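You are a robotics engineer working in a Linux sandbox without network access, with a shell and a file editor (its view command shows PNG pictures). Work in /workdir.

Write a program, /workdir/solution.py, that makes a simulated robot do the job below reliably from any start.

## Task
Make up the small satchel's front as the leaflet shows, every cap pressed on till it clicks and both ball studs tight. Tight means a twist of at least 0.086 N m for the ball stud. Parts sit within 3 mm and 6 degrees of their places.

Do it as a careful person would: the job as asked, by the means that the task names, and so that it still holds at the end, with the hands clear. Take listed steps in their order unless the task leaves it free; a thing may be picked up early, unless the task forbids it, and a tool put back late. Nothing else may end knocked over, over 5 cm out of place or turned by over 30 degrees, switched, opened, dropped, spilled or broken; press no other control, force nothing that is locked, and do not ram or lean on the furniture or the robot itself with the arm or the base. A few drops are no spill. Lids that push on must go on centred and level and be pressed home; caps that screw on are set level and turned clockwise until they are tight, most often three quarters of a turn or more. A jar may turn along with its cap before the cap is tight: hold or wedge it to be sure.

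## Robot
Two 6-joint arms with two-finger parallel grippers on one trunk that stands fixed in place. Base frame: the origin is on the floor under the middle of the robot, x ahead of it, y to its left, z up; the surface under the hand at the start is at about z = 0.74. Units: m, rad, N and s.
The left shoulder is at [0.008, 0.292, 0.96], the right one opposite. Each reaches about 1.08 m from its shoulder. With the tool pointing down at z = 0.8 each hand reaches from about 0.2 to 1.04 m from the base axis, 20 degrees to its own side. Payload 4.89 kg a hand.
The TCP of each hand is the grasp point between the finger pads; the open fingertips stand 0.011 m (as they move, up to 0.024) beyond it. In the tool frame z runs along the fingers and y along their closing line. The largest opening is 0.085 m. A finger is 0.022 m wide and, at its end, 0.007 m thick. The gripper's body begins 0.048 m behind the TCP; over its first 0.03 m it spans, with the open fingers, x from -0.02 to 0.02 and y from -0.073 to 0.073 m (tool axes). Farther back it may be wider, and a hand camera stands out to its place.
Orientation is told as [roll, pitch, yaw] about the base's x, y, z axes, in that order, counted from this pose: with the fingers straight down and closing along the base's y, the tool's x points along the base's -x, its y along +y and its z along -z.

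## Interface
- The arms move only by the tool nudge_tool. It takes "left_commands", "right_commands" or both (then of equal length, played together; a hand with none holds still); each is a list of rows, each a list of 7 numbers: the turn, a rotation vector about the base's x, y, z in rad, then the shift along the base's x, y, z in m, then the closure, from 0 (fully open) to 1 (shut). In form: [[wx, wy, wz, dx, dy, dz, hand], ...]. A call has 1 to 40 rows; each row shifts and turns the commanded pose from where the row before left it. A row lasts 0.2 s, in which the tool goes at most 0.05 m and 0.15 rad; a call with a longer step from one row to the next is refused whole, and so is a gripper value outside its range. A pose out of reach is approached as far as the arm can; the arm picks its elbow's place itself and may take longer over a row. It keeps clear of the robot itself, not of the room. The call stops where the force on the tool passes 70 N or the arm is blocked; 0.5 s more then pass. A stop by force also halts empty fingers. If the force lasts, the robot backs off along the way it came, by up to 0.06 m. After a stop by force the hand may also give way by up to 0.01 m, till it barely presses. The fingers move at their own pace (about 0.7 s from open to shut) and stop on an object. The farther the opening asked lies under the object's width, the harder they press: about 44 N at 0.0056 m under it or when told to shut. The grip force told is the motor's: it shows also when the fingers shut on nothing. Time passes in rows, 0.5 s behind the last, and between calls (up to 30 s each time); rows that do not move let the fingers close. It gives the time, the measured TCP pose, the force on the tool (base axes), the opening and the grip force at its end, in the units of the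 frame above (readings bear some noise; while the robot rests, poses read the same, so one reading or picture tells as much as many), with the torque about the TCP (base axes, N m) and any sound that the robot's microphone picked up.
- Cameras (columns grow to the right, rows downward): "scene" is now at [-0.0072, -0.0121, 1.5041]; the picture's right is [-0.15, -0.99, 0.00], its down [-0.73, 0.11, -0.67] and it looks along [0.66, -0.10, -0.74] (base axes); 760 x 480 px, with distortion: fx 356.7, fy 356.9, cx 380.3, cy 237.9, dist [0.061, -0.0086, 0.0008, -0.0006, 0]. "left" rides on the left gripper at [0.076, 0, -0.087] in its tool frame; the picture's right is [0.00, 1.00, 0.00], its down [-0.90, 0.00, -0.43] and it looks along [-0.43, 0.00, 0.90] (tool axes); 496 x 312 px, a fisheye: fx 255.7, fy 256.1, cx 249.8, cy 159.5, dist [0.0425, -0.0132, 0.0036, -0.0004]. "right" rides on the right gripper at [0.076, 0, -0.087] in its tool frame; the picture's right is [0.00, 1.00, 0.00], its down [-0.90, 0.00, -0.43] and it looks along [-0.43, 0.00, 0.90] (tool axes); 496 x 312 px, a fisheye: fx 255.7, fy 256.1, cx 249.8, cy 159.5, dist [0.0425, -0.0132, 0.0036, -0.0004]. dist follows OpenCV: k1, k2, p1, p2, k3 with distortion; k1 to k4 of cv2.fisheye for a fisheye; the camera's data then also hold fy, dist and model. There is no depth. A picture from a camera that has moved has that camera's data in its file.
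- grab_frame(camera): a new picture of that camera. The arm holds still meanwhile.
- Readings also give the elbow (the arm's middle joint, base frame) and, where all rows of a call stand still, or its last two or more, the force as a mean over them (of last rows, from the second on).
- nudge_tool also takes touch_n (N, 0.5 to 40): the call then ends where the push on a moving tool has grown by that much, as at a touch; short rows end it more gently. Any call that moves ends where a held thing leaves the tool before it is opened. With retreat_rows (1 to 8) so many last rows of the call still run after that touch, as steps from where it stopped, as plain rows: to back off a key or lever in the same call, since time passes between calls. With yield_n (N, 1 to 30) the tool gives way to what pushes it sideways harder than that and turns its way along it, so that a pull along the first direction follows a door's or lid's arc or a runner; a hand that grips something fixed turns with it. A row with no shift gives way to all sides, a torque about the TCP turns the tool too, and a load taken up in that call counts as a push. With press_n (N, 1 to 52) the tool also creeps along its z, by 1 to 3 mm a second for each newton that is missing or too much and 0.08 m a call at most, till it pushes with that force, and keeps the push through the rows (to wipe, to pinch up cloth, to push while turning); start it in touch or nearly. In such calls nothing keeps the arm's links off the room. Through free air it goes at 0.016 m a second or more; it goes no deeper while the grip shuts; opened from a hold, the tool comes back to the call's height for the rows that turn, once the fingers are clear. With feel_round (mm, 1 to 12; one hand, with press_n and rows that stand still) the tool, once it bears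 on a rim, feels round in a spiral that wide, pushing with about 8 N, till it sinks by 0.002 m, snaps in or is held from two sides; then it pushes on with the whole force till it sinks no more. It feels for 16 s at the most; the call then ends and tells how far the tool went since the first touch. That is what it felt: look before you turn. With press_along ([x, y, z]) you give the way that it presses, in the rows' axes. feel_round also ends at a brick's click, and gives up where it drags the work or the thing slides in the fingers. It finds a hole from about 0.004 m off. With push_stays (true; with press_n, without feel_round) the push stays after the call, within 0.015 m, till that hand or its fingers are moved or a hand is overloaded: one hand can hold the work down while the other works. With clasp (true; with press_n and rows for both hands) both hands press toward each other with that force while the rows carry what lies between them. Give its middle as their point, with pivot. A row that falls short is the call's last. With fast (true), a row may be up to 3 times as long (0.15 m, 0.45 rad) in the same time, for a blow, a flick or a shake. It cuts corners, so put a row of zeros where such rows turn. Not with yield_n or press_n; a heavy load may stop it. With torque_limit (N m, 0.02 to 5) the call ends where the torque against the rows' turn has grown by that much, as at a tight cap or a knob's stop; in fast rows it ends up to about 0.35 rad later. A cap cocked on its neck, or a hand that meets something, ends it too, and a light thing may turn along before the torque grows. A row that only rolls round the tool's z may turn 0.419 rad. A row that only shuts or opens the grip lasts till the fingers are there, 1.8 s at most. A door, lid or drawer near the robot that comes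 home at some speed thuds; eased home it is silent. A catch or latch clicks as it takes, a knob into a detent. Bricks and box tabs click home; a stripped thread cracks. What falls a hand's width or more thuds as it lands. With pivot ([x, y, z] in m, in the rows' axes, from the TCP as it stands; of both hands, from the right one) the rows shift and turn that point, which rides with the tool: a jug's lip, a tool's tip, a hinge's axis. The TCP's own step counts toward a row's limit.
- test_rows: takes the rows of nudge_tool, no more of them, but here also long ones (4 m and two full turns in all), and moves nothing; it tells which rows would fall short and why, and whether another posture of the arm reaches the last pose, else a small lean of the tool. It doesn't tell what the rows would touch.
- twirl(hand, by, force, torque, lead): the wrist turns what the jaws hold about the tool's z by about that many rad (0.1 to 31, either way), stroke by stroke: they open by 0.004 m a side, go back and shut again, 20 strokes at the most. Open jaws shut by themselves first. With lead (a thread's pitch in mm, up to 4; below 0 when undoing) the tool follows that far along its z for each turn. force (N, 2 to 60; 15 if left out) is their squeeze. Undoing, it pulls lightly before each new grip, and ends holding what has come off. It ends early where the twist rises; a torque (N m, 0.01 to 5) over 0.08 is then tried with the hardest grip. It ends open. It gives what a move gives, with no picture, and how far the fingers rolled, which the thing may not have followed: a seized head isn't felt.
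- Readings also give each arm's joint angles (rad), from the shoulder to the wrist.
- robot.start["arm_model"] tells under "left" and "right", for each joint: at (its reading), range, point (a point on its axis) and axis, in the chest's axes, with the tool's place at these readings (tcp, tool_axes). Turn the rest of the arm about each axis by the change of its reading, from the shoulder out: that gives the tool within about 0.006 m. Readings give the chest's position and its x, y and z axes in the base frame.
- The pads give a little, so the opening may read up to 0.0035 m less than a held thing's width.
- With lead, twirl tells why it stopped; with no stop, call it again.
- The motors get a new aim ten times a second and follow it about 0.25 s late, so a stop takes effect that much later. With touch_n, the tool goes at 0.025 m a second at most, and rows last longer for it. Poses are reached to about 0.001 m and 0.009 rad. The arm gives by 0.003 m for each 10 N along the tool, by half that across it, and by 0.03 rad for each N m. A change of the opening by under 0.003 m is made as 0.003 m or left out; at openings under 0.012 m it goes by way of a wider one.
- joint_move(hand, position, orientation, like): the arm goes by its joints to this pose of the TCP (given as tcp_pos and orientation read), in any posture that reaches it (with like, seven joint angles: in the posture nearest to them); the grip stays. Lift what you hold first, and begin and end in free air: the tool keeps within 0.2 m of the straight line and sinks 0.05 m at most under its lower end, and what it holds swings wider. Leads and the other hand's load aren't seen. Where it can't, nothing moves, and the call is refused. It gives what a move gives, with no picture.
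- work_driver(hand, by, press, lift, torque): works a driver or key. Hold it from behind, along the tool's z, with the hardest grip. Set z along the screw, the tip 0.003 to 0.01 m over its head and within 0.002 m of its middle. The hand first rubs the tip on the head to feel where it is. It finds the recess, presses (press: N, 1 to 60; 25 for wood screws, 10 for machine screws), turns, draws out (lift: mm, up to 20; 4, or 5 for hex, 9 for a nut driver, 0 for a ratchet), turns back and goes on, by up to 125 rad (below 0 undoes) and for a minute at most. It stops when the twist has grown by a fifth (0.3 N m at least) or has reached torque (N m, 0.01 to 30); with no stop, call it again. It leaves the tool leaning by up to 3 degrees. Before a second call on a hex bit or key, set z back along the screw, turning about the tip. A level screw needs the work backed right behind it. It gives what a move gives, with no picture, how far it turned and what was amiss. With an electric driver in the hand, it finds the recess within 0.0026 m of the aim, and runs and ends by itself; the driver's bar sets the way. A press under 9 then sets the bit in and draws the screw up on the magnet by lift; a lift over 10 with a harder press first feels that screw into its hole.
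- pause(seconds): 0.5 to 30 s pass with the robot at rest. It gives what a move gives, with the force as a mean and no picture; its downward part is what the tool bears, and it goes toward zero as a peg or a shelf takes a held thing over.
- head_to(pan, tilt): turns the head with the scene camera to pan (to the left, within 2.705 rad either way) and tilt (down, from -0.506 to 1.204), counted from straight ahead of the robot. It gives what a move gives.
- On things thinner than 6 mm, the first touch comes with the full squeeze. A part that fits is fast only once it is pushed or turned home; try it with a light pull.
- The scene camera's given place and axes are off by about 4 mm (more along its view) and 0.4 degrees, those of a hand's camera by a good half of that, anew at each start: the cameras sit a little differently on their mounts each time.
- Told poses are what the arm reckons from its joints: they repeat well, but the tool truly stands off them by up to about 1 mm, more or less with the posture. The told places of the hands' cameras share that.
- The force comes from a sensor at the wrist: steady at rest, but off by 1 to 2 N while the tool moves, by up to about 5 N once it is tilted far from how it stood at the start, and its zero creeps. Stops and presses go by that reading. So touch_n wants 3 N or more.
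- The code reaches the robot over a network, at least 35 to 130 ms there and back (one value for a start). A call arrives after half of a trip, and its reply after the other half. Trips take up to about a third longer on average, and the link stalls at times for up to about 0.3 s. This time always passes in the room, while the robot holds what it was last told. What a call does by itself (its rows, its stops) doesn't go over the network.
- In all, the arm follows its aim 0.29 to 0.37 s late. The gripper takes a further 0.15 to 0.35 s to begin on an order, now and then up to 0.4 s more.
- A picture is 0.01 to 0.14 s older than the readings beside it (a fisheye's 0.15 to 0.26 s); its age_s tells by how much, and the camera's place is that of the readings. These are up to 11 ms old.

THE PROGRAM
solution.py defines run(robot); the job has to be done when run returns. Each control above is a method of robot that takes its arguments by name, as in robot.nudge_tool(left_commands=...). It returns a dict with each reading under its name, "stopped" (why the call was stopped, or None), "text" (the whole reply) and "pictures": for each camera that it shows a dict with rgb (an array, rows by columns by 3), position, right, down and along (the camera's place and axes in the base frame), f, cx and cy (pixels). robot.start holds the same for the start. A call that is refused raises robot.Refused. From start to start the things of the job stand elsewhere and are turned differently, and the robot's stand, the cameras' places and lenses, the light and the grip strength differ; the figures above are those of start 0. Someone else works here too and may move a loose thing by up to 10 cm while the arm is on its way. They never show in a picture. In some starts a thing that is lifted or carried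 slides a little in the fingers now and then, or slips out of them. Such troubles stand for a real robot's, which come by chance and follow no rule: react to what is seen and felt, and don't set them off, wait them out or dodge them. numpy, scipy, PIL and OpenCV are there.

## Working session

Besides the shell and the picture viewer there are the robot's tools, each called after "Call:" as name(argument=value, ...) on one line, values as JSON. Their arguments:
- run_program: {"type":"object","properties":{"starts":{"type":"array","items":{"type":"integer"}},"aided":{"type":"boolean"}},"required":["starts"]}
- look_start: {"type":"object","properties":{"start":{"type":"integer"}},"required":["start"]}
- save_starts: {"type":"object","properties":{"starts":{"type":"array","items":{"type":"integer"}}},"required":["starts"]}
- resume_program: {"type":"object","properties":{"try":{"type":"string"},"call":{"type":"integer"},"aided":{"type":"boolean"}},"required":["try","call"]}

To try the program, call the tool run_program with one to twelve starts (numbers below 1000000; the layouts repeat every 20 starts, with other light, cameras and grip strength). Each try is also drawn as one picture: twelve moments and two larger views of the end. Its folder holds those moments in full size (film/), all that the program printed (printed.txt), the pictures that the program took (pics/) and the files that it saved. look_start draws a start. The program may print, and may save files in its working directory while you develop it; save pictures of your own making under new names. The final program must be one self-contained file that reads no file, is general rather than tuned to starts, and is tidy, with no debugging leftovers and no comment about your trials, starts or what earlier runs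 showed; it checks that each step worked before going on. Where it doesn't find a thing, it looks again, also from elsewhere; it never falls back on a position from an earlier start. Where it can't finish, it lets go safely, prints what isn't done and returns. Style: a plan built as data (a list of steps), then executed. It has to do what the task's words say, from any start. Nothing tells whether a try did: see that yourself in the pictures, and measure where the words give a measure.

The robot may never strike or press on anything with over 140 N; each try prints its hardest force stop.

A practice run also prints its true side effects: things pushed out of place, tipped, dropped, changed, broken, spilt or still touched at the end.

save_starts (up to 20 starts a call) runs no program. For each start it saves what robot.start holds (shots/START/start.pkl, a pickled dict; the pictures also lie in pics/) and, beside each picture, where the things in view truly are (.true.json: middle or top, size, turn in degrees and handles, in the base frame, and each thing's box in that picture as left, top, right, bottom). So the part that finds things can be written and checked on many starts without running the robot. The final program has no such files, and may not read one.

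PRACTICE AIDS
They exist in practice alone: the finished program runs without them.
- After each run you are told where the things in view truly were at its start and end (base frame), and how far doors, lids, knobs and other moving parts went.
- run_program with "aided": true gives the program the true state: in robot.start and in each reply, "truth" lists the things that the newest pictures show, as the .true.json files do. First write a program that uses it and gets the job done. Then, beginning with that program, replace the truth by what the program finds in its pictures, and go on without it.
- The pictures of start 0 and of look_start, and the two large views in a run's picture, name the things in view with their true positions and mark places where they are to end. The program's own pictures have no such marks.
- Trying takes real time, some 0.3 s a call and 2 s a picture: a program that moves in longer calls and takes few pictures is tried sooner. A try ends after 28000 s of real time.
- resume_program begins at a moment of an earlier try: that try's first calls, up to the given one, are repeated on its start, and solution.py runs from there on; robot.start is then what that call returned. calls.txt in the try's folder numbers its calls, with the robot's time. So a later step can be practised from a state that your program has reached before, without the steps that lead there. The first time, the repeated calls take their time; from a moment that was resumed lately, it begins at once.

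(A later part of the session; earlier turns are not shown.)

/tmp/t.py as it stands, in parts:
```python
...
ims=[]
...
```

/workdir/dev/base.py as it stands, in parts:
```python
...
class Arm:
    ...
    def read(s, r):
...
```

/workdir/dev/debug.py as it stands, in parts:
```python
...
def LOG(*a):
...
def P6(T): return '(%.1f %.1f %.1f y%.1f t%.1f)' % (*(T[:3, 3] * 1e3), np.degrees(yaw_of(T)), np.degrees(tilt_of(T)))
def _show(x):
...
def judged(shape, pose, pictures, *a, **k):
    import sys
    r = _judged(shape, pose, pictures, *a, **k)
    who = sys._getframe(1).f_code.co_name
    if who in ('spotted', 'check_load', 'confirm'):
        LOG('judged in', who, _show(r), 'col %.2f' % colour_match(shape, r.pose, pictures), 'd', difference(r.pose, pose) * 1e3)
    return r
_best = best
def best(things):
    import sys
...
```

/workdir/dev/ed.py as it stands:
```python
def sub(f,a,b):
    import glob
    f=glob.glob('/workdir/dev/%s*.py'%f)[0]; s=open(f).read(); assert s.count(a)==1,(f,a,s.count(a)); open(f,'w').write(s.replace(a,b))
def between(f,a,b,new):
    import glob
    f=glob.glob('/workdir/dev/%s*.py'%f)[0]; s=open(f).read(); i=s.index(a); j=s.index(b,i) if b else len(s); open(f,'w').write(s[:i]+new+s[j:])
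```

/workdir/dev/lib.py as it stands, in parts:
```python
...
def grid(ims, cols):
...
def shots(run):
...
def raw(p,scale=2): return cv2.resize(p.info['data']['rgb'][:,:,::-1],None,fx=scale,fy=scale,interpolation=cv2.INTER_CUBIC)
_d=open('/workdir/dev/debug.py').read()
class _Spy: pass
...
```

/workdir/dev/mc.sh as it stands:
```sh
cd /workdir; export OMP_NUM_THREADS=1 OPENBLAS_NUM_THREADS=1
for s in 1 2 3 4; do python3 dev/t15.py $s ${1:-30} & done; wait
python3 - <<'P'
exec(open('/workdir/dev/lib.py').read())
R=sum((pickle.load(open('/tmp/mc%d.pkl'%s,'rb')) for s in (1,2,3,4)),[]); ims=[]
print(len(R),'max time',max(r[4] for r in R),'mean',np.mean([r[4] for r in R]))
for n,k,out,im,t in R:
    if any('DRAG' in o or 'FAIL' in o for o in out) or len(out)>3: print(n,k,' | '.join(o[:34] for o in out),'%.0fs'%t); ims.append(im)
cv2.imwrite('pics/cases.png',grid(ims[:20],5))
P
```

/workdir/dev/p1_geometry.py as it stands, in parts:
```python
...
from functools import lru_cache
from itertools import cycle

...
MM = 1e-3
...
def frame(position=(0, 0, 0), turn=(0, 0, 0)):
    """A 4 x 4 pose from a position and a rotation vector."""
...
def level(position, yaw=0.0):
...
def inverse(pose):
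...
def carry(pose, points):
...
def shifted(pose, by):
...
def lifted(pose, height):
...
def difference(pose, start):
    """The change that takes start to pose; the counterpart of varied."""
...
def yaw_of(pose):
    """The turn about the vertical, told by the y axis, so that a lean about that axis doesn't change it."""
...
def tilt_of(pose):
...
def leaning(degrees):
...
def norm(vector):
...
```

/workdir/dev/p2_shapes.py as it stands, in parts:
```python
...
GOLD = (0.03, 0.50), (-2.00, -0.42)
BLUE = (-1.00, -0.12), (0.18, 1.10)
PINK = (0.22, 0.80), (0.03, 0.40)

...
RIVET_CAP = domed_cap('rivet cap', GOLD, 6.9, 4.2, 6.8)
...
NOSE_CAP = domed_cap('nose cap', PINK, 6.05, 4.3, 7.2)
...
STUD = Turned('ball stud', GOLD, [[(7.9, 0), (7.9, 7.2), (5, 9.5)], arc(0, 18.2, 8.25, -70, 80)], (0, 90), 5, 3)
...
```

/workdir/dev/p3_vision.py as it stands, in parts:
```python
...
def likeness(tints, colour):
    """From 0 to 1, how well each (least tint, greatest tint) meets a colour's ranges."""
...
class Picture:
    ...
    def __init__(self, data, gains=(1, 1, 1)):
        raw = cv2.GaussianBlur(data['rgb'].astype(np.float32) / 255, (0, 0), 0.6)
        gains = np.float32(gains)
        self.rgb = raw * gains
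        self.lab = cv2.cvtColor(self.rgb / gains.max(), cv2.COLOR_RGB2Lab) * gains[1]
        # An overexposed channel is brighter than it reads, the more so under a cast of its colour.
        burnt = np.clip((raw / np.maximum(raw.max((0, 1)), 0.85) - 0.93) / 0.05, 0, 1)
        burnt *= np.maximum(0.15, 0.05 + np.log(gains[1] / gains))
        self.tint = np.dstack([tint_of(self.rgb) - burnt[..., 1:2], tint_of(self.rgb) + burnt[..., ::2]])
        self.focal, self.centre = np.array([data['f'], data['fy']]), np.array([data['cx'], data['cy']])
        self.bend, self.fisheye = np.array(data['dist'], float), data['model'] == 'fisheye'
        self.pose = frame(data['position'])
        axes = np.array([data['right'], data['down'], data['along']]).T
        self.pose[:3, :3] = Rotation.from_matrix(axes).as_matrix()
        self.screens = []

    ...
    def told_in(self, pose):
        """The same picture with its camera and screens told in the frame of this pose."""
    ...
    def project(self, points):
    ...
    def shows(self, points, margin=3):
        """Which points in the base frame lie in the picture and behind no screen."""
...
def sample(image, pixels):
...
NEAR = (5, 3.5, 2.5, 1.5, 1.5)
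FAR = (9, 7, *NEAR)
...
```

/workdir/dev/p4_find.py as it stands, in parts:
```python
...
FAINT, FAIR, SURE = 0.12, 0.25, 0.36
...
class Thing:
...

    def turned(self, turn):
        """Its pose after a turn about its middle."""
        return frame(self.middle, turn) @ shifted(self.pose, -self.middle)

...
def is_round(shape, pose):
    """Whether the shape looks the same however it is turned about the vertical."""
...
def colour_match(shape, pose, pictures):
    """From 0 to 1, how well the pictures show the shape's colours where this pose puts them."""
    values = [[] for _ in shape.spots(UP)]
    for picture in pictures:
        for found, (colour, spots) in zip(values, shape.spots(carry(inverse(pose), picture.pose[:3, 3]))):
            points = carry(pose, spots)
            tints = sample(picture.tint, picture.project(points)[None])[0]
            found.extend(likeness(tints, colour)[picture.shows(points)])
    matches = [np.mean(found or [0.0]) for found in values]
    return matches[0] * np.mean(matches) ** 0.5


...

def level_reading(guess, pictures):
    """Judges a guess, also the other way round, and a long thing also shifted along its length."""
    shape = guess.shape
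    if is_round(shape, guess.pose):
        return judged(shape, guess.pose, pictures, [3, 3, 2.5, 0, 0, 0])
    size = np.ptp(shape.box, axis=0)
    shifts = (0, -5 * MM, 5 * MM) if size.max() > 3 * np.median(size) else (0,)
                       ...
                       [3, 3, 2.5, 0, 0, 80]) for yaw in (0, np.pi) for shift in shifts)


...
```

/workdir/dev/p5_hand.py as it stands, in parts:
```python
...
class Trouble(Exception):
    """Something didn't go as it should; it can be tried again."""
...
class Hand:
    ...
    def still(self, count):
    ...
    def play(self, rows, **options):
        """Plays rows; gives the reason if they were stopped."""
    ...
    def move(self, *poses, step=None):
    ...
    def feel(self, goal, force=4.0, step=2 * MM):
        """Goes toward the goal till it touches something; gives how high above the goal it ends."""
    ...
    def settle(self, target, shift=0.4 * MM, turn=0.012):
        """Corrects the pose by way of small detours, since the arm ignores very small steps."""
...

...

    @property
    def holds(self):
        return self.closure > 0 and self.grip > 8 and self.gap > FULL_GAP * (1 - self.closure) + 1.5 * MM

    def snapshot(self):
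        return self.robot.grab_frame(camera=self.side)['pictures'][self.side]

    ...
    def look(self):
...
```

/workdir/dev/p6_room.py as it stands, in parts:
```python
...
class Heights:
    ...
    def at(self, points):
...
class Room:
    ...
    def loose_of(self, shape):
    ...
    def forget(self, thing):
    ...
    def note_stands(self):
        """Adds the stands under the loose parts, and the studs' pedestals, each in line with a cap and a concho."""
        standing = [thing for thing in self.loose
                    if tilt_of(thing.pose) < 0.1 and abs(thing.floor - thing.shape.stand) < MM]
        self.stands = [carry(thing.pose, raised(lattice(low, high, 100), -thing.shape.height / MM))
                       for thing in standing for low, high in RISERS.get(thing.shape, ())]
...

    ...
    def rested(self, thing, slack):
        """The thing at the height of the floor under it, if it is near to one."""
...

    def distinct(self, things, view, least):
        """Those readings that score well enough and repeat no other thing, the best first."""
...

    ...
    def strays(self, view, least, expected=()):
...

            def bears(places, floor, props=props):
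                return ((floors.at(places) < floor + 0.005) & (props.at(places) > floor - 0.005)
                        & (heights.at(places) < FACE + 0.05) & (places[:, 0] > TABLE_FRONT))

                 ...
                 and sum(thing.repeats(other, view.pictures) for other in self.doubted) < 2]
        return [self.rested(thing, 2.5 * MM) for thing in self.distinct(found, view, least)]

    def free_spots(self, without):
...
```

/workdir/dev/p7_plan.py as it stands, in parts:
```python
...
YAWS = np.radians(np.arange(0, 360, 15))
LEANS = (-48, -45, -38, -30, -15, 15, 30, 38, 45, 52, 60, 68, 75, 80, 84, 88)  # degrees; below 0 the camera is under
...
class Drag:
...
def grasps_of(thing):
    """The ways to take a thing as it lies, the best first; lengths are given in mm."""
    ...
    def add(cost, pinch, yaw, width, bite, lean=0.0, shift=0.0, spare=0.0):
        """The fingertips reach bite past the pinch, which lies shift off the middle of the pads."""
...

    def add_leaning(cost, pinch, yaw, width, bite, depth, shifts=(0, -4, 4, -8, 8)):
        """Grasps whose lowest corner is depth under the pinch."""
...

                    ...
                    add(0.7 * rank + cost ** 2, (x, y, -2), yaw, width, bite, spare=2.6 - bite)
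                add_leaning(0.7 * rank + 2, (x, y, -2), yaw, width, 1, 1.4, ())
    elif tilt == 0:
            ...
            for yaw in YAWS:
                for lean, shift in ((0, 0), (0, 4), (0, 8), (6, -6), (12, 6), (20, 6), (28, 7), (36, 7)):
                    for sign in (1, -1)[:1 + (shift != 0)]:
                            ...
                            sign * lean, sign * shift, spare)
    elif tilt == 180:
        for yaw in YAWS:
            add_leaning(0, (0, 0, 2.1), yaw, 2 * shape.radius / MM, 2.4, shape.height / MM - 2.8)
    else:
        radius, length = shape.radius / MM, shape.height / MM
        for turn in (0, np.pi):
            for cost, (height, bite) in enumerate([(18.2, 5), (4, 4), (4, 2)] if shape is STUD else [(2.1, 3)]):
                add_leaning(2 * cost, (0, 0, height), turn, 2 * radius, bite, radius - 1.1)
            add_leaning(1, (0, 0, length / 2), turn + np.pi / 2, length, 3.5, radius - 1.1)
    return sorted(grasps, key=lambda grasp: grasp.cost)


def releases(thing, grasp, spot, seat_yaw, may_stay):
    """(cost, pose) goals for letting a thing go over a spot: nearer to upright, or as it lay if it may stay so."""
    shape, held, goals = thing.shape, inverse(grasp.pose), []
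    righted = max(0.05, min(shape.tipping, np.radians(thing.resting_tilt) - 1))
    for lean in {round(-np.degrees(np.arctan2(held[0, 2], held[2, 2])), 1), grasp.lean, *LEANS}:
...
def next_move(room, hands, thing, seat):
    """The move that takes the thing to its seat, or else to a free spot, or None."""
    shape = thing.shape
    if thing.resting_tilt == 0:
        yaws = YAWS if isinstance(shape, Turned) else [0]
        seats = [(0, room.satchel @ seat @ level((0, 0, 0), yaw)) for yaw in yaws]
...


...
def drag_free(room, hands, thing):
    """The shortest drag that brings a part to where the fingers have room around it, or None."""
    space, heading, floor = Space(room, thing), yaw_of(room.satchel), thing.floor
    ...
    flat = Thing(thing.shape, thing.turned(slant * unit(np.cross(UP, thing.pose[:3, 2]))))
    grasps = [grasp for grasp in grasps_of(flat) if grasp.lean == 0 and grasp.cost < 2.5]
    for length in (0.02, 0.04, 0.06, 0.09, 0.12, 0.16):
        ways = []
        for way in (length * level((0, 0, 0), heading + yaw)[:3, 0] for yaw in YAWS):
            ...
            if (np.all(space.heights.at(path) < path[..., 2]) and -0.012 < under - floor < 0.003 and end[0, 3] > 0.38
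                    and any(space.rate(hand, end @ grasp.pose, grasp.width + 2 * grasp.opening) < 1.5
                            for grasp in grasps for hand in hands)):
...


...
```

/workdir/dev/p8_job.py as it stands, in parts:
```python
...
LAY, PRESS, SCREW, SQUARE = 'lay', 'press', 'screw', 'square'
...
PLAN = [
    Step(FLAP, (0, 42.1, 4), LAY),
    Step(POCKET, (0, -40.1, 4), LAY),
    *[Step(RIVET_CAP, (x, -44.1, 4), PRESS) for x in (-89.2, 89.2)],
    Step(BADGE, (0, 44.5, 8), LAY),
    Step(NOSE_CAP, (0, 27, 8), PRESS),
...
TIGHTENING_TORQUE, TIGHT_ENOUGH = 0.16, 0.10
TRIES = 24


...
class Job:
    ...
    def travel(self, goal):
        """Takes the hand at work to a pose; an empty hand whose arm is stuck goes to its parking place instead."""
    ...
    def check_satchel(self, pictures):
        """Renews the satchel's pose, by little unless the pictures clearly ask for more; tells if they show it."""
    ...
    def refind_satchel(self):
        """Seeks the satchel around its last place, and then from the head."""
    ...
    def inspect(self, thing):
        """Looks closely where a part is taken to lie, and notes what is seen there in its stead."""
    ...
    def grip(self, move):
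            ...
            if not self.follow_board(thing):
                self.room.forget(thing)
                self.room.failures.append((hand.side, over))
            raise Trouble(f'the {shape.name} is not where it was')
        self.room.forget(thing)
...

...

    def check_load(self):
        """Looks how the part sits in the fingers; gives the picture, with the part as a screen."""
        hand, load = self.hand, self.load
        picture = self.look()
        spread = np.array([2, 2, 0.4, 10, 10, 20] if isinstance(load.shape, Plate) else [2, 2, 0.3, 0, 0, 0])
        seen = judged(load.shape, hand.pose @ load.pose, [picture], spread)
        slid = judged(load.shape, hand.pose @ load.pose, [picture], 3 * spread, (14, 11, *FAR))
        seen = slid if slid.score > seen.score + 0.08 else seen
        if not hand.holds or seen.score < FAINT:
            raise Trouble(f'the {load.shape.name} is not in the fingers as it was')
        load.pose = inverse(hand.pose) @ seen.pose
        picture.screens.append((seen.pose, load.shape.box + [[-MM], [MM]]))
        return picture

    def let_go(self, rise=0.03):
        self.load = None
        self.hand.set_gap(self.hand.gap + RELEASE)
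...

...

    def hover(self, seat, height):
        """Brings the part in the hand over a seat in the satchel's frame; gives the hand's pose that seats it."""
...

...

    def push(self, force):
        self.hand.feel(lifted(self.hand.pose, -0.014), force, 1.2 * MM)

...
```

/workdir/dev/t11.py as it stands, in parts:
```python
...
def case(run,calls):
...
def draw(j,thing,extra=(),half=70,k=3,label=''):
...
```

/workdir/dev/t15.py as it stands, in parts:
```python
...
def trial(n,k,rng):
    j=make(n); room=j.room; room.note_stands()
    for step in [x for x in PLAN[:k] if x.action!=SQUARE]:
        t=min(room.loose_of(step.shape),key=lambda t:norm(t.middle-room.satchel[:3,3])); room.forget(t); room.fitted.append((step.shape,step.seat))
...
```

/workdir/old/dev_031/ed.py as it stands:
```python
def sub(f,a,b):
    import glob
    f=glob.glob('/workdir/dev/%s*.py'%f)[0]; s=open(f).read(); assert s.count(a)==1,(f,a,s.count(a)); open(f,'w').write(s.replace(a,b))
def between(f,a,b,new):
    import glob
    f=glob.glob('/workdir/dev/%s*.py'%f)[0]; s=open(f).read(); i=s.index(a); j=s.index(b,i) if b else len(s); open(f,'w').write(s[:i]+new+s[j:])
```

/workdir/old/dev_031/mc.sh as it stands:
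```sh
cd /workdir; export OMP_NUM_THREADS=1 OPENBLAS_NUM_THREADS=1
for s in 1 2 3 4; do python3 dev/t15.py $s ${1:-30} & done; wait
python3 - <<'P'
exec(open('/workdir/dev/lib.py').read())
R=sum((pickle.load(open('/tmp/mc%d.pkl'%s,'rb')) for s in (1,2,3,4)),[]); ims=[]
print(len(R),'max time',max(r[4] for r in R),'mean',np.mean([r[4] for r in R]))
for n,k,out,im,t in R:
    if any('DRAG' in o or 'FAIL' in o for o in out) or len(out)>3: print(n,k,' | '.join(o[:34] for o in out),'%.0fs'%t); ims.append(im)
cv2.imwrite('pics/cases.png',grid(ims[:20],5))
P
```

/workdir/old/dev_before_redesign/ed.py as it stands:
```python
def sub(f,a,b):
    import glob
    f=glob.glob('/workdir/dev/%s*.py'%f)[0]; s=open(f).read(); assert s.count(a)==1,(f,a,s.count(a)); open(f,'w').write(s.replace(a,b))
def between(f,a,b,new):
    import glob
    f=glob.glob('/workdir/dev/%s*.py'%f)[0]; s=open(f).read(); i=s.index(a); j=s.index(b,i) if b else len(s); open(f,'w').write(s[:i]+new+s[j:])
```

View /tmp/a.png

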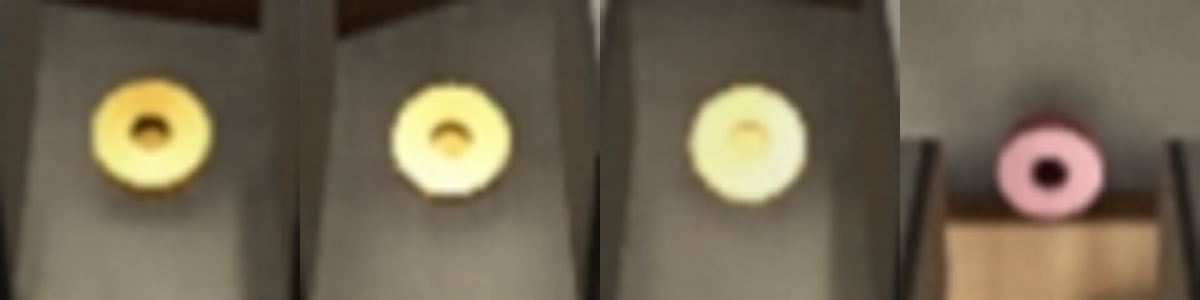

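```bash
cd /workdir; export OMP_NUM_THREADS=1 OPENBLAS_NUM_THREADS=1; python3 - <<'P'
exec(open('/workdir/dev/ed.py').read())
sub('p3',"""        burnt *= np.maximum(0.15, 0.05 + np.log(gains[1] / gains))
""","""        self.glare = burnt[..., 1].copy()
        burnt *= np.maximum(0.15, 0.05 + np.log(gains[1] / gains))
""")
sub('p4','''    """From 0 to 1, how well the pictures show the shape's colours where this pose puts them."""
''','''    """From 0 to 1, how well the pictures show the shape's colours where this pose puts them; metal may glare."""
''')
sub('p4','''            tints = sample(picture.tint, picture.project(points)[None])[0]
            found.extend(likeness(tints, colour)[picture.shows(points)])
''','''            tints, glare = (sample(image, picture.project(points)[None])[0] for image in (picture.tint, picture.glare))
            found.extend(np.maximum(likeness(tints, colour), 0.7 * glare * (colour == GOLD))[picture.shows(points)])
''')
sub('p4','''def level_reading(guess, pictures):''','''def held_reading(load, picture):
    """A new reading, in the hand's frame, of a part in the fingers; a round one stays midway between them."""
    shape, pose, pictures = load.shape, load.pose, [picture.told_in(picture.hand)]
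    if isinstance(shape, Plate):
        still, *slid = (judged(shape, pose, pictures, size * np.array([2, 2, 0.4, 10, 10, 20]), reaches)
                        for size, reaches in ((1, NEAR), (3, (14, 11, *FAR))))
    else:
        still, *slid = (judged(shape, shifted(pose, (x * MM, -pose[1, 3], 0)), pictures, [1.5, 0.1, 0.1, 0, 0, 0],
                               NEAR[1:]) for x in (0, -6, -4, -2, 2, 4))
    return best(slid) if best(slid).score > still.score + 0.08 else still


def level_reading(guess, pictures):''')
between('p8','''    def check_load(self):''','''    def let_go(''','''    def check_load(self):
        """Looks how the part sits in the fingers; gives the picture, with the part as a screen.

        One picture doesn't tell how far a round part has slid down, so it has to be taken anew if it has moved.
        """
        hand, load = self.hand, self.load
        picture = self.look()
        seen = held_reading(load, picture)
        slid = isinstance(load.shape, Turned) and abs(seen.pose[0, 3] - load.pose[0, 3]) > 1.6 * MM
        if slid or not hand.holds or seen.score < FAIR:
            raise Trouble(f'the {load.shape.name} is not in the fingers as it was')
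        load.pose = seen.pose
        picture.screens.append((hand.pose @ seen.pose, load.shape.box + [[-MM], [MM]]))
        return picture

''')
between('p8','''    def hover(self, seat, height):''','''    def push(''','''    def hover(self, seat):
        """Brings the part in the hand over a seat in the satchel's frame; gives the hand's pose that seats it."""
        hand, room = self.hand, self.room
        for _ in range(5):
            start = lifted(room.satchel @ seat, HOVER) @ inverse(self.load.pose)
            if norm(difference(start, hand.pose)[:2]) > 0.01:
                self.travel(start)
            else:
                hand.move(start, step=0.01)
            if not self.check_satchel([self.check_load()]):
                self.refind_satchel()
                continue
            goal = room.satchel @ seat @ inverse(self.load.pose)
            error = difference(lifted(goal, HOVER), hand.pose)
            if norm(error[:2]) < 2.5 * MM and norm(error[3:]) < 0.04:
                return goal
        raise Trouble(f'the {self.load.shape.name} does not come to rest over its seat')

    def put_on(self, step, seat):
        """Lowers the part in the hand over its posts; after a miss they are measured anew, then felt for."""
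        hand = self.hand
        height, slack = {LAY: (0.020, 4.5 * MM), PRESS: (0.011, 5 * MM), SCREW: (0.013, 6.5 * MM)}[step.action]
        for misses in range(5):
            if misses == 1:
                self.refind_satchel()
            goal = shifted(self.hover(seat), next(self.offsets) if misses > 1 else np.zeros(3))
            hand.move(lifted(goal, height), step=0.007)
            hand.settle(lifted(goal, height), turn=0.005 if isinstance(step.shape, Plate) else 0.012)
            if any(hand.feel(lifted(goal, -MM), force) < slack + 0.3 * MM * misses or hand.heard_snap
                   for force in (4, 7)):
                self.load = None  # it is on its posts now, and mustn't be lifted after a mishap
                return
            hand.move(lifted(hand.pose, HOVER), step=0.007)
        raise Trouble(f'the {step.shape.name} does not go over its posts')

''')
sub('p8','''TRIES = 24
''','''HOVER = 0.024  # how high over its seat a part is held while it and the satchel are measured
TRIES = 24
''')
sub('p8','''        room.note_stands()
''','''        for thing in [thing for thing in room.loose if thing.shape is not STUD and not thing.on_stand]:
            self.inspect(thing)
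        room.note_stands()
''')
sub('p4','''    def turned(self, turn):''','''    @property
    def on_stand(self):
        """Whether it lies as it was laid out."""
        return tilt_of(self.pose) < 0.1 and abs(self.floor - self.shape.stand) < MM

    def turned(self, turn):''')
sub('p6','''        standing = [thing for thing in self.loose
                    if tilt_of(thing.pose) < 0.1 and abs(thing.floor - thing.shape.stand) < MM]
''','''        standing = [thing for thing in self.loose if thing.on_stand]
''')
sub('p6','props.at(places) > floor - 0.005','props.at(places) > floor - 0.007')
sub('p8','''        self.room.forget(thing)
        goal = seen.pose @ grasp.pose
''','''        if isinstance(shape, Turned) and not thing.inspected and norm(seen.middle - thing.middle) > 3.5 * MM:
            self.inspect(thing)
            raise Trouble(f'the {shape.name} is not quite where it was')
        self.room.forget(thing)
        goal = seen.pose @ grasp.pose
''')
P
sed -i "s/if who in ('spotted', 'check_load', 'confirm'):/if who in ('spotted', 'confirm'):/" dev/debug.py
cat >> /tmp/ins.txt <<'P'
P
python3 - <<'P'
f='/workdir/dev/debug.py'; s=open(f).read()
s=s.replace("_best = best\n","""_held = held_reading
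def held_reading(load, picture):
    r = _held(load, picture); LOG('held', _show(r), 'd', difference(r.pose, load.pose) * 1e3); return r
_best = best
""")
open(f,'w').write(s)
P
python3 /tmp/t.py; ls runs/030_start68/*.pkl; grep -n "choose\|Trouble\|set_down\|=feel\|=strays" -A0 runs/030_start68/log.txt | tail -40 | cut -c1-220; cat dev/t15.py
```

```text
030_start58 43 white 0.00 [0.96 0.93 0.57] [0.98 0.97 0.92] col 0.51
030_start58 50 white 0.02 [0.98 0.96 0.68] [1.   0.99 0.9 ] col 0.43
030_start58 57 white 0.00 [0.93 0.92 0.67] [0.95 0.94 0.84] col 0.42
030_start64 36 white 0.00 [0.84 0.63 0.63] [1.   1.   0.79] col 0.38
runs/030_start68/choose0313.pkl
runs/030_start68/choose0333.pkl
runs/030_start68/choose0366.pkl
runs/030_start68/choose0378.pkl
runs/030_start68/job00.pkl
runs/030_start68/job01.pkl
runs/030_start68/job02.pkl
runs/030_start68/job03.pkl
runs/030_start68/job04.pkl
runs/030_start68/job05.pkl
runs/030_start68/job06.pkl
runs/030_start68/job07.pkl
runs/030_start68/job08.pkl
runs/030_start68/job09.pkl
runs/030_start68/job10.pkl
runs/030_start68/job11.pkl
runs/030_start68/job12.pkl
runs/030_start68/job13.pkl
runs/030_start68/job14.pkl
runs/030_start68/job15.pkl
runs/030_start68/job16.pkl
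runs/030_start68/job17.pkl
runs/030_start68/overview.pkl
runs/030_start68/shots.pkl
450:[ 580 1140.1 p194]    =strays cpu 330
451:[ 586 1148.4 p197]   =strays cpu 337
--
455:[ 592 1162.3 p200]    =strays cpu 338
--
457:[ 598 1169.2 p203]    =strays cpu 340
458:[ 604 1178.9 p206]   =strays cpu 347
459:[ 610 1193.1 p209]   =strays cpu 353
--
462:[ 616 1206.0 p212]    =strays cpu 357
463:[ 623 1220.7 p215]   =strays cpu 363
--
466:[ 629 1233.7 p218]    =strays cpu 367
467:[ 637 1252.0 p221]   =strays cpu 371
--
470:[ 643 1264.0 p224]    =strays cpu 378
471:[ 649 1277.7 p227]   =strays cpu 385
--
474:[ 655 1291.9 p230]    =strays cpu 387
475:[ 662 1305.0 p233]   =strays cpu 393
--
480:[ 664 1312.5 p234]    =strays cpu 393
--
482:[ 670 1320.8 p237]    =strays cpu 398
--
484:[ 673 1329.8 p238]    =strays cpu 399
485:[ 680 1341.9 p241]   =strays cpu 404
486:[ 687 1360.1 p244]   =strays cpu 408
487:[ 693 1369.9 p247]   =strays cpu 410
488:[ 701 1385.1 p250]   =strays cpu 414
--
491:[ 708 1398.1 p253]    =strays cpu 417
492:[ 713 1412.0 p255]   =strays cpu 422
493:[ 720 1427.1 p258]   =strays cpu 424
494:[ 726 1436.5 p261]   =strays cpu 430
--
497:[ 732 1448.8 p264]    =strays cpu 431
498:[ 738 1456.9 p267]   =strays cpu 434
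--
501:[ 744 1467.3 p270]    =strays cpu 435
# Monte Carlo of flat-lying drops
exec(open('/workdir/dev/t14.py').read().split("if __name__=='__main__':\n  for")[0])
def solid(room,without):
    r=copy(room); r.loose=[t for t in room.loose if t is not without]; H=r.heights()
    r2=copy(r); r2.loose=[t for t in r.loose if not (isinstance(t.shape,Plate) and abs(t.floor-RISER)<MM)]
    return H,r2.heights()
def trial(n,k,rng):
    j=make(n); room=j.room; room.note_stands()
    for step in [x for x in PLAN[:k] if x.action!=SQUARE]:
        t=min(room.loose_of(step.shape),key=lambda t:norm(t.middle-room.satchel[:3,3])); room.forget(t); room.fitted.append((step.shape,step.seat))
    step=PLAN[k]; shape=step.shape; t=min(room.loose_of(shape),key=lambda t:norm(t.middle-room.satchel[:3,3])); room.forget(t)
    H,low=solid(room,None); F=room.floors(); seat=(room.satchel@step.seat)[:3,3]
    for _ in range(300):
        tilt=rng.choice(shape.tilts) if shape not in (FLAP,POCKET) else 0
        p=carry(room.satchel,rng.uniform(-1,1,3)*(0.111,0.078,0)) if os.environ.get('TOP') else t.middle+(seat-t.middle)*rng.uniform(0,1)+rng.normal(0,0.015,3); yaw=rng.uniform(-3,3) if shape not in(FLAP,POCKET,STRAP) else yaw_of(t.pose)+rng.normal(0,0.3)
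        def place(p):
            z=float(F.at(p)); T=level((p[0],p[1],z),yaw)@shape.rest(tilt); th=Thing(shape,T,0.7,True)
            pts=np.vstack([th.points,carry(T,shape.inner)]); top=pts[:,2].max()
            ok=np.all((low if top<RISER else H).at(pts)<=np.maximum(pts[:,2],z)+1e-4) and np.mean(F.at(pts)>z-1e-4)>0.7
            return th if ok else None
        th=place(p)
        if th is None: continue
        if rng.uniform()<0.6:
            d=unit(rng.normal(0,1,3)*(1,1,0))*MM
            for i in range(30):
                p=p+d; t2=place(p)
                if t2 is None: break
                th=t2
        break
    if th is None: return None
    room.loose.append(th); j.hands=j.hands if t.middle[1]>room.satchel[1,3] else j.hands[::-1]
    keep=_pack(j,{}) if 0 else None
    _dump(j.room.loose[-1],'/tmp/last.pkl')
    im=draw(j,th,label='%d/%d %s t%d'%(n,k,shape.name,tilt),half=60,k=2)
    room.loose=[x for x in room.loose if x.inspected or x.shape is not shape]
    t0=time.time(); out=play(j,step)
    return out,im,time.time()-t0
if __name__=='__main__':
    seed=int(sys.argv[1]); rng=np.random.default_rng(seed); res=[]
    for i in range(int(sys.argv[2])):
        n=int(rng.choice([20,21,22,23,24,25,26,27,28,29,31,33,36,37,39])); k=int(rng.choice([2,3,4,5,6,7,8,9,10,11,12,13,15,17,18,19])); r=trial(n,k,rng)
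        if r: res.append((n,k,*r))
    pickle.dump(res,open('/tmp/mc%d.pkl'%seed,'wb'))
```

```bash
cd /workdir; export OMP_NUM_THREADS=1 OPENBLAS_NUM_THREADS=1; python3 - <<'P'
exec(open('/workdir/dev/ed.py').read())
sub('p4',"0.7 * glare * (colour == GOLD)","glare * (colour == GOLD)")
P
cat > /tmp/t.py <<'P'
exec(open('/workdir/dev/lib.py').read())
p=shots('030_start64')[36]; T=frame(np.array((539,-524.9,747.3))*1e-3)@leaning(180)
px=p.project(carry(T,NOSE_CAP.inner)); t=sample(p.tint,px[None])[0]; l=sample(p.lab,px[None])[0][:,0]
print(np.c_[t,l,likeness(t,PINK)][np.argsort(l)][::4], p.info['gains'])
P
python3 /tmp/t.py;  cat dev/t14.py | head -60; grep -n "choose\|Trouble\|set_down\|=feel\|set_gap" runs/030_start68/log.txt | sed -n '/ 29[0-9] \| 3[0-9][0-9] /p' | cut -c1-220
```

```text
[[ 0.74  0.13  0.74  0.13  5.87  1.  ]
 [ 0.61  0.16  0.61  0.16 12.29  1.  ]
 [ 0.32  0.12  0.32  0.12 28.14  1.  ]
 [ 0.29  0.13  0.29  0.13 38.38  1.  ]
 [ 0.27  0.11  0.27  0.11 44.9   1.  ]
 [ 0.25  0.11  0.25  0.11 48.84  1.  ]
 [ 0.24  0.12  0.24  0.12 54.38  0.83]
 [ 0.22  0.12  0.22  0.12 59.    0.42]
 [ 0.21  0.13  0.21  0.13 61.53  0.34]
 [ 0.22  0.13  0.22  0.13 62.58  0.57]
 [ 0.22  0.12  0.22  0.12 64.36  0.47]
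 [ 0.2   0.12  0.2   0.12 65.93  0.13]
 [ 0.2   0.13  0.2   0.13 67.05  0.21]
 [ 0.21  0.13  0.21  0.13 67.81  0.37]
 [ 0.21  0.13  0.21  0.13 68.25  0.4 ]
 [ 0.19  0.12  0.19  0.12 68.46  0.  ]
 [ 0.19  0.11  0.19  0.11 68.65  0.04]
 [ 0.19  0.11  0.19  0.11 68.81  0.  ]] [0.94 1.   1.13]
exec(open('/workdir/dev/t11.py').read().split("if __name__=='__main__':\n    ims")[0])
def restand(j,run):
    j0=job_at(run,[int(f[-6:-4]) for f in sorted(glob.glob('runs/%s/job*.pkl'%run))][0]); j0.room.note_stands(); j.room.stands=j0.room.stands
if __name__=='__main__':
  for run,calls,k in CASES:
    j=case(run,calls); restand(j,run); t0=time.time()
    j.room.loose=[t for t in j.room.loose if t.inspected or t.shape is not PLAN[k].shape]
    print(run[-3:],calls,' | '.join(play(j,PLAN[k])),'%.0fs'%(time.time()-t0))
  j=make(20); j.room.note_stands(); sp=j.room.free_spots(None)[0]
  for shape,k in ((RIVET_CAP,2),(EYE_CAP,6),(STRAP,8),(TAB,10),(BADGE,4)):
    for tilt in shape.tilts[1:]:
        j=make(20); j.room.note_stands(); j.room.loose=[t for t in j.room.loose if t.shape is not shape]+[Thing(shape,level(sp,1.0)@shape.rest(tilt),1,True)]; t0=time.time()
        print(shape.name,tilt,' | '.join(play(j,PLAN[k])),'%.0fs'%(time.time()-t0))
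315:[ 292  544.8 p69]   =feel 1.2 xy [-0.01  0.22] F[0.6 0.4 2. ] (4,)
316:[ 293  547.0 p69]  =feel 14.0 xy [0. 0.] F[0.6 0.4 1.9] (15, 0.0012)
317:[ 294  548.5 p69]  =set_gap asked 19.7 gap 19.6 grip 0 F[ 0.4 -0.5  2.5]
319:[ 297  553.6 p69]   =feel 4.0 xy [0.27 0.09] F[-1.1 -0.4  1.5] ()
320:[ 298  556.3 p69]   =feel 13.6 xy [-0.2  0.5] F[-1.1  0.9  2.7] (22, 0.0012)
321:[ 299  557.6 p69]  !! press_home Trouble the rivet cap did not click
322:[ 300  559.1 p69]  =set_gap asked 36.0 gap 36.0 grip 0 F[-0.1 -0.7  0.3]
329:[ 313  580.3 p75]  =choose Move right rivet cap(619.3 -151.5 795.8 y0.0 t0.0) s0.64 c0.0 hand(619.3 -151.5 821.1 y0.0 t0.0) -> (627.6 -150.0 815.3 y-0.2 t0.0) final cpu 116
332:[ 318  590.7 p76]   =feel -0.3 xy [-0.53  0.04] F[ 0.2 -0.3  0.2] (4,)
333:[ 319  592.6 p76]   =set_gap asked 7.8 gap 4.8 grip 8 F[ 0.2 -1.6  6.4]
334:[ 319  592.6 p76]  !! pick Trouble the fingers did not get round the rivet cap
335:[ 320  595.0 p76]  =set_gap asked 10.8 gap 10.8 grip 0 F[-0.5 -0.2 -0.3]
343:[ 333  618.0 p82]  =choose Move right rivet cap(621.9 -153.0 793.3 y-0.0 t0.0) s0.65 c0.1 hand(621.9 -153.0 818.6 y30.0 t0.0) -> (627.6 -150.0 815.3 y-0.2 t0.0) final cpu 128
346:[ 337  627.9 p83]   =feel -0.3 xy [0.02 0.21] F[0.2 0.2 0.6] (4,)
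347:[ 338  629.6 p83]   =set_gap asked 7.8 gap 13.2 grip 17 F[0.6 0.1 0.3]
353:[ 344  637.9 p84]   =feel 4.5 xy [-0.4   0.19] F[-0.3 -0.7  0.6] (4,)
354:[ 345  640.4 p84]  =feel 10.5 xy [ 0.4 -0.5] F[-1.2 -0.7  1.6] (15, 0.0012)
355:[ 346  642.1 p84]  =set_gap asked 12.5 gap 12.4 grip 0 F[ 0.3  0.2 -0.7]
357:[ 350  648.3 p84]   =feel -0.8 xy [-0.07 -0.13] F[-0.3 -0.2  0.6] ()
358:[ 351  650.9 p84]   =feel 13.2 xy [0.2 0. ] F[-1.3 -0.7  1.1] (22, 0.0012)
359:[ 352  652.2 p84]  !! press_home Trouble the rivet cap did not click
360:[ 353  653.5 p84]  =set_gap asked 36.0 gap 36.0 grip 0 F[ 0.1 -0.5  0.1]
368:[ 366  677.2 p90]  !! choose Trouble no rivet cap lies where a hand can take it
376:[ 378  701.5 p96]  !! choose Trouble no rivet cap lies where a hand can take it
```

```bash
cd /workdir; export OMP_NUM_THREADS=1 OPENBLAS_NUM_THREADS=1; python3 - <<'P'
exec(open('/workdir/dev/ed.py').read())
sub('p2',"PINK = (0.22, 0.80)","PINK = (0.16, 0.80)")
P
cat dev/t11.py | head -70
```

```text
exec(open('/workdir/dev/t7.py').read().split("if __name__")[0])
def case(run,calls):
    f=glob.glob('/workdir/runs/%s*/'%run)[0]; j=_load(f+'choose%04d.pkl'%calls); j.room.overview=_load(f+'overview.pkl'); j.room.failures=[]
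    return j
def draw(j,thing,extra=(),half=70,k=3,label=''):
    H=j.room.heights(thing); c=Heights.index(thing.middle); a=H.cells[c[0]-half:c[0]+half,c[1]-half:c[1]+half]
    im=cv2.applyColorMap(np.clip((a-0.735)/0.075*255,0,255).astype(np.uint8),cv2.COLORMAP_TURBO); im=cv2.resize(im,None,fx=k,fy=k,interpolation=cv2.INTER_NEAREST)
    def px(p): return ((((p[...,:2]-Heights.CORNER)/MM-c+half+.5)*k)[...,::-1]).astype(np.int32)
    for b in thing.shape.blocks: cv2.polylines(im,[cv2.convexHull(px(carry(thing.pose,b)))],True,(255,255,255),1)
    for pts in extra: cv2.polylines(im,[cv2.convexHull(px(pts))],True,(0,0,0),1)
    im=im[::-1,::-1].copy(); cv2.putText(im,label,(3,14),0,0.5,(255,255,255),1); return im
CASES=[('021_start101',65,4),('021_start101',134,5),('021_start102',119,18),('021_start103',69,10),('021_start105',150,6),('021_start107',68,10),('021_start108',150,3),('021_start109',68,4),('021_start109',85,4)]
if __name__=='__main__':
    ims=[]
    for run,calls,k in CASES:
        j=case(run,calls); t=[t for t in j.room.loose_of(PLAN[k].shape) if t.inspected][0]
        ims.append(draw(j,t,label='%s/%d %s t%.0f'%(run[-3:],calls,t.shape.name,np.degrees(tilt_of(t.pose))),half=60))
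    cv2.imwrite('pics/cases.png',grid(ims,3))
```

```bash
cd /workdir; export OMP_NUM_THREADS=1 OPENBLAS_NUM_THREADS=1; cat dev/t7.py; cat > /tmp/t.py <<'P'
exec(open('/workdir/dev/t11.py').read().split("if __name__=='__main__':\n    ims")[0])
ims=[]
for c in (366,378):
    j=case('030_start68',c); t=[t for t in j.room.loose_of(RIVET_CAP) if t.inspected][0]; print(P6(inverse(j.room.satchel)@t.pose))
    ims.append(draw(j,t,half=40,k=6))
cv2.imwrite('/tmp/a.png',grid(ims,2))
P
python3 /tmp/t.py
```

```text
# offline planner test
exec(open('/workdir/dev/lib.py').read())
class R: pass
def make(n):
    r=R(); r.start=pickle.load(open('shots/%d/start.pkl'%(n%20),'rb')); job=Job(r); job.room=_load('dev/room%d.pkl'%n)
    return job
def brief(m):
    if isinstance(m,Drag): return 'DRAG %s %s way %s'%(m.thing.shape.name,m.hand.side[0],np.round(m.way[:2]*1e3))
    P=m.thing.pose@m.grasp.pose; G=m.goal@m.grasp.pose
    return '%s%s %s c%.1f l%.0f y%.0f>%.0f%s'%(m.thing.shape.name.split()[0][:4],{0:'',90:'S',180:'D'}[m.thing.resting_tilt],m.hand.side[0],m.cost,m.grasp.lean,np.degrees(yaw_of(P)),np.degrees(yaw_of(G)),'' if m.final else ' STAGE(t%.0f part %.0f drop %.0f)'%(np.degrees(tilt_of(G)),np.degrees(tilt_of(m.goal)),(Thing(m.thing.shape,m.goal).floor-TABLE)*1e3))
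def play(job,step):
    room=job.room; out=[]
    for k in range(6):
        try: m=job.choose(step)
        except Trouble as e: out.append('FAIL %s'%step.shape.name); break
        out.append(brief(m))
        if m.hand is not job.hand: job.hands.reverse()
        if isinstance(m,Drag):
            if m.thing.shape is SATCHEL: room.satchel=shifted(room.satchel,m.way)
            else: m.thing.pose=shifted(m.thing.pose,m.way)
            continue
        room.forget(m.thing); shape=m.thing.shape
        if m.final: break
        t=Thing(shape,m.goal); tilt=0 if tilt_of(t.pose)<1.3 and (isinstance(t.shape,Plate) or tilt_of(t.pose)<1.0) else t.resting_tilt
        t.pose=t.turned((np.radians(tilt)-tilt_of(t.pose))*unit(np.cross(UP,t.pose[:3,2]))); t.pose=lifted(t.pose,TABLE-t.floor); t.inspected=True
        room.loose.append(t)
    return out
if __name__=='__main__':
  for n in map(int,sys.argv[1:]):
    job=make(n); room=job.room; out=[]; t00=time.time()
    for step in [s for s in PLAN if s.action!=SQUARE]:
        out+=[o for o in play(job,step) if 'STAGE' in o or 'FAIL' in o or 'DRAG' in o or float(o.split(' c')[1].split()[0])>4]
        room.fitted.append((step.shape,step.seat))
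    print(n,'%.0fs'%(time.time()-t00),' | '.join(out),flush=True)
(78.8 -6.2 6.9 y-4.5 t90.0)
(78.9 -6.1 6.9 y-3.4 t90.0)
```

View /tmp/a.png

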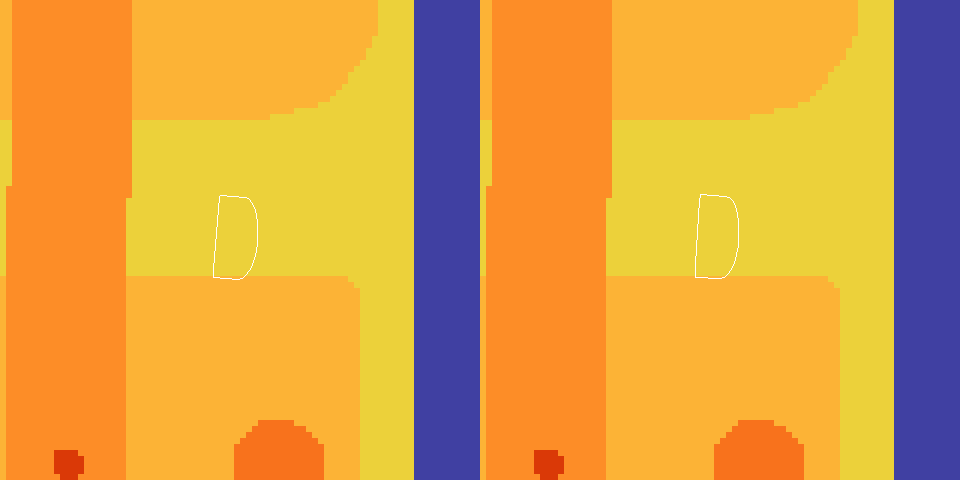

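```bash
cd /workdir; export OMP_NUM_THREADS=1 OPENBLAS_NUM_THREADS=1; python3 - <<'P'
exec(open('/workdir/dev/ed.py').read())
between('p7','''    def add_leaning(''','''    if isinstance(shape, Plate):
        for rank''','''    def add_upright(cost, pinch, yaw, width, bite, spare=0.0):
        for shift in (0, -2, 2, -4, 4, -8, 8):
            add(cost + abs(shift) / 5, pinch, yaw, width, bite, 0, shift, spare)

    def add_leaning(cost, pinch, yaw, width, bite, depth):
        """Grasps whose lowest corner is depth under the pinch."""
        for lean in LEANS:
            inset = min(11, (depth - bite * np.cos(np.radians(lean))) / np.sin(np.radians(abs(lean))))
            add(cost, pinch, yaw, width, bite, lean, np.sign(lean) * (11 - inset), 0.5)

''')
sub('p7',"add_leaning(0.7 * rank + 2, (x, y, -2), yaw, width, 1, 1.4, ())","add_leaning(0.7 * rank + 2, (x, y, -2), yaw, width, 1, 1.4)")
between('p7','''    elif tilt == 180:''','''    return sorted(grasps, key=lambda grasp: grasp.cost)''','''    elif tilt == 180:
        for yaw in YAWS:
            add_leaning(0, (0, 0, 2.1), yaw, 2 * shape.radius / MM, 2.4, shape.height / MM - 2.8)
            for cost, bite in ((0, 3.4), (3, 0)):
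                add_upright(cost, (0, 0, 2.1), yaw, 2 * shape.radius / MM, bite, 0.6 * (3.4 - bite))
    else:
        radius, length = shape.radius / MM, shape.height / MM
        for turn in (0, np.pi):
            pinches = [(height, turn, 2 * radius, bite, 2 * rank) for rank, (height, bite)
                       in enumerate([(18.2, 5), (4, 4), (4, 2)] if shape is STUD else [(2.1, 3)])]
            for height, yaw, width, bite, cost in [*pinches, (length / 2, turn + np.pi / 2, length, 3.5, 1)]:
                add_leaning(cost, (0, 0, height), yaw, width, bite, radius - 1.1)
                add_upright(cost, (0, 0, height), yaw, width, bite + 1)
                for rank, shallow in enumerate((1.5, 0, -2) if width == length else (1.5,)):
                    add_upright(cost + 3 + rank, (0, 0, height), yaw, width, shallow, 3 - shallow)
''')
sub('p7',"for lean, shift in ((0, 0), (0, 4), (0, 8), (6, -6),","for lean, shift in ((0, 0), (0, 2), (0, 4), (0, 8), (6, -6),")
sub('p6','''        return [self.rested(thing, 2.5 * MM) for thing in self.distinct(found, view, least)]
''','''        return [self.in_line(self.rested(thing, 2.5 * MM)) for thing in self.distinct(found, view, least)]
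''')
sub('p6','''    def distinct(self, things''','''    def in_line(self, thing):
        """The thing with the satchel's axes if it is round, so that grasps of it fit between the panels."""
        turn = (yaw_of(self.satchel) - yaw_of(thing.pose)) * np.sign(thing.pose[2, 2])
        return Thing(thing.shape, thing.pose @ level((0, 0, 0), turn * is_round(thing.shape, thing.pose)), thing.score)

    def distinct(self, things''')
P
sed -i 's/    room.loose.append(th); j.hands/    th=room.in_line(th); th.inspected=True; room.loose.append(th); j.hands/' dev/t15.py
cat > /tmp/t.py <<'P'
exec(open('/workdir/dev/t11.py').read().split("if __name__=='__main__':\n    ims")[0])
for c in (366,378):
    j=case('030_start68',c); t0=time.time(); print(play(j,PLAN[17]),time.time()-t0)
P
python3 /tmp/t.py; TOP=1 bash dev/mc.sh 45 2>&1 | cut -c1-200
```

```text
['riveS r c19.9 l0 y85>75 STAGE(t75 part 15 drop 3)', 'rive r c0.0 l0 y0>-0'] 2.642465114593506
['riveS r c19.9 l0 y86>75 STAGE(t75 part 15 drop 3)', 'rive r c0.0 l0 y0>-0'] 2.185899257659912
180 max time 46.52251982688904 mean 7.611737566524082
22 17 riveD r c47.5 l0 y-0>-0 STAGE(t0 p | riveD r c30.4 l68 y75>15 STAGE(t48 | riveS r c17.6 l15 y15>0 STAGE(t48  | rive r c0.0 l0 y-0>-0 46s
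25 13 FAIL rivet cap 9s
23 9 DRAG closing strap r way [-2. 40.] | clos r c1.1 l0 y17>2 3s
25 19 DRAG silver concho r way [-14.  15 | silv r c1.7 l0 y-17>-2 19s
26 18 FAIL silver concho 23s
39 18 FAIL silver concho 21s
```

View /workdir/pics/cases.png

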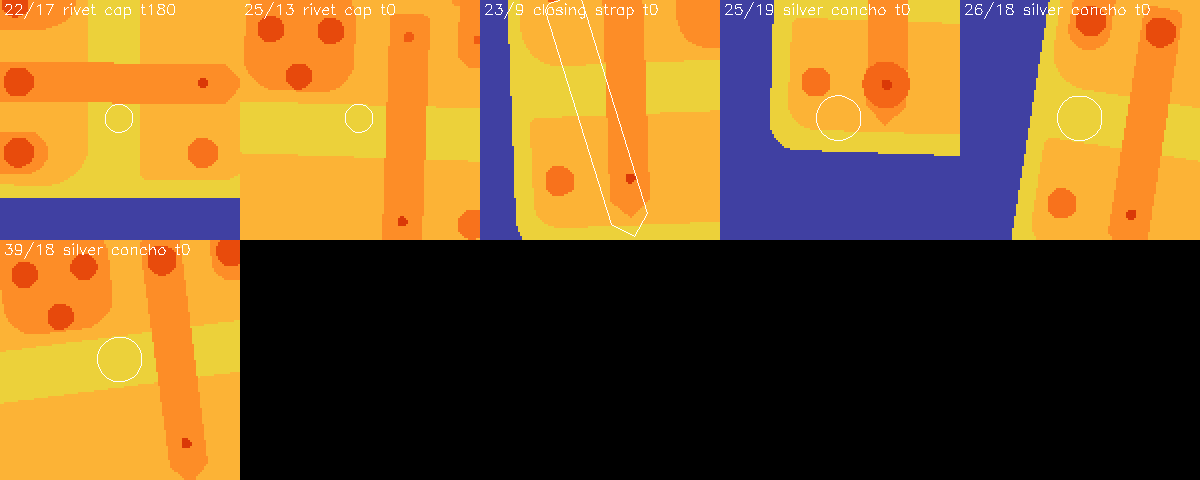

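```bash
cd /workdir; export OMP_NUM_THREADS=1 OPENBLAS_NUM_THREADS=1; python3 - <<'P'
exec(open('/workdir/dev/ed.py').read())
sub('p7',"    for length in (0.02, 0.04, 0.06, 0.09, 0.12, 0.16):\n","    for limit, length in product((1.5, 3), (0.02, 0.04, 0.06, 0.09, 0.12, 0.16)):\n")
sub('p7',"grasp.width + 2 * grasp.opening) < 1.5","grasp.width + 2 * grasp.opening) < limit")
sub('p7','"""The shortest drag that brings a part to where the fingers have room around it, or None."""','"""The shortest drag that brings a part to where the fingers have ample room, else just enough, or None."""')
sub('p1',"from itertools import cycle","from itertools import cycle, product")
sub('p7',"    grasps = [grasp for grasp in grasps_of(flat) if grasp.lean == 0 and grasp.cost < 2.5]\n","    grasps = [grasp for grasp in grasps_of(flat) if grasp.lean == 0 and grasp.cost < 2.5]\n")
P
TOP=1 bash dev/mc.sh 45 2>&1 | cut -c1-200
```

```text
180 max time 46.040568828582764 mean 6.99681267870797
22 17 riveD r c47.5 l0 y-0>-0 STAGE(t0 p | riveD r c30.4 l68 y75>15 STAGE(t48 | riveS r c17.6 l15 y15>0 STAGE(t48  | rive r c0.0 l0 y-0>-0 37s
25 13 DRAG rivet cap r way [-9. 39.] | rive r c2.3 l0 y-2>-2 9s
23 9 DRAG closing strap r way [-2. 40.] | clos r c1.1 l0 y17>2 3s
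25 19 DRAG silver concho r way [-14.  15 | silv r c1.7 l0 y-17>-2 17s
26 18 DRAG silver concho r way [13. 16.] | silv r c4.2 l0 y-39>51 18s
39 18 FAIL silver concho 17s
```

```bash
cd /workdir; export OMP_NUM_THREADS=1 OPENBLAS_NUM_THREADS=1; python3 - <<'P'
exec(open('/workdir/dev/ed.py').read())
sub('p7','''    """The move that takes the thing to its seat, or else to a free spot, or None."""
    shape = thing.shape
    if thing.resting_tilt == 0:
''','''    """The move that takes the thing to its seat, or to a free spot if it can't be held truly as it lies, or None."""
    shape = thing.shape
    perched = tilt_of(thing.pose) > 0.1 or abs(room.rested(thing, np.inf).floor - thing.floor) > MM
    if thing.resting_tilt == 0 and not (perched and isinstance(shape, Turned)):
''')
P
awk 'length>120' dev/p*.py; (python3 dev/t7.py 20 21 22 23 24 25 26 27 28 29 & python3 dev/t7.py 30 31 32 33 34 35 36 37 38 39; wait) 2>&1 | cut -c1-260
```

```text
Traceback (most recent call last):
  File "/workdir/dev/t7.py", line 30, in <module>
    job=make(n); room=job.room; out=[]; t00=time.time()
  File "/workdir/dev/t7.py", line 5, in make
    r=R(); r.start=pickle.load(open('shots/%d/start.pkl'%(n%20),'rb')); job=Job(r); job.room=_load('dev/room%d.pkl'%n)
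                                                                                             ~~~~~^^^^^^^^^^^^^^^^^^^^
  File "<string>", line 21, in _load
FileNotFoundError: [Errno 2] No such file or directory: 'dev/room30.pkl'
20 21s ring r c7.0 l-30 y-14>3 | ballS r c29.4 l0 y45>-0 STAGE(t0 part 90 drop 0) | ballS r c13.8 l38 y-0>0 STAGE(t52 part 0 drop 0)
21 22s nose r c5.4 l20 y45>3 | rive r c4.5 l28 y90>3 | ballS r c13.6 l-15 y-87>75 STAGE(t75 part 0 drop 0) | ballS r c15.1 l-30 y-87>75 STAGE(t60 part 0 drop 0)
22 14s ballS r c29.8 l0 y-10>-0 STAGE(t0 part 90 drop 0) | ballS r c12.1 l-15 y-90>75 STAGE(t75 part 0 drop 0)
23 21s ball r c12.0 l-6 y-60>-0 STAGE(t6 part 0 drop 0)
24 10s 
25 22s ballS r c27.7 l0 y-63>-0 STAGE(t0 part 90 drop 0) | ballS r c12.1 l-15 y-90>75 STAGE(t75 part 0 drop 0)
26 12s ballS r c14.0 l38 y23>30 STAGE(t52 part 0 drop 0)
27 27s nose r c5.4 l20 y45>-0 | ball r c12.0 l6 y45>-0 STAGE(t6 part 0 drop 0) | ballS r c28.5 l0 y77>-0 STAGE(t0 part 90 drop 0) | ballS r c12.1 l-15 y90>75 STAGE(t75 part 0 drop 0)
28 12s 
29 31s nose r c5.4 l-20 y-45>-3 | ball r c11.9 l-6 y-30>-0 STAGE(t6 part 0 drop 0) | ballS r c29.9 l0 y-63>-0 STAGE(t0 part 90 drop 0) | ballS r c13.8 l38 y-0>0 STAGE(t52 part 0 drop 0)
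```

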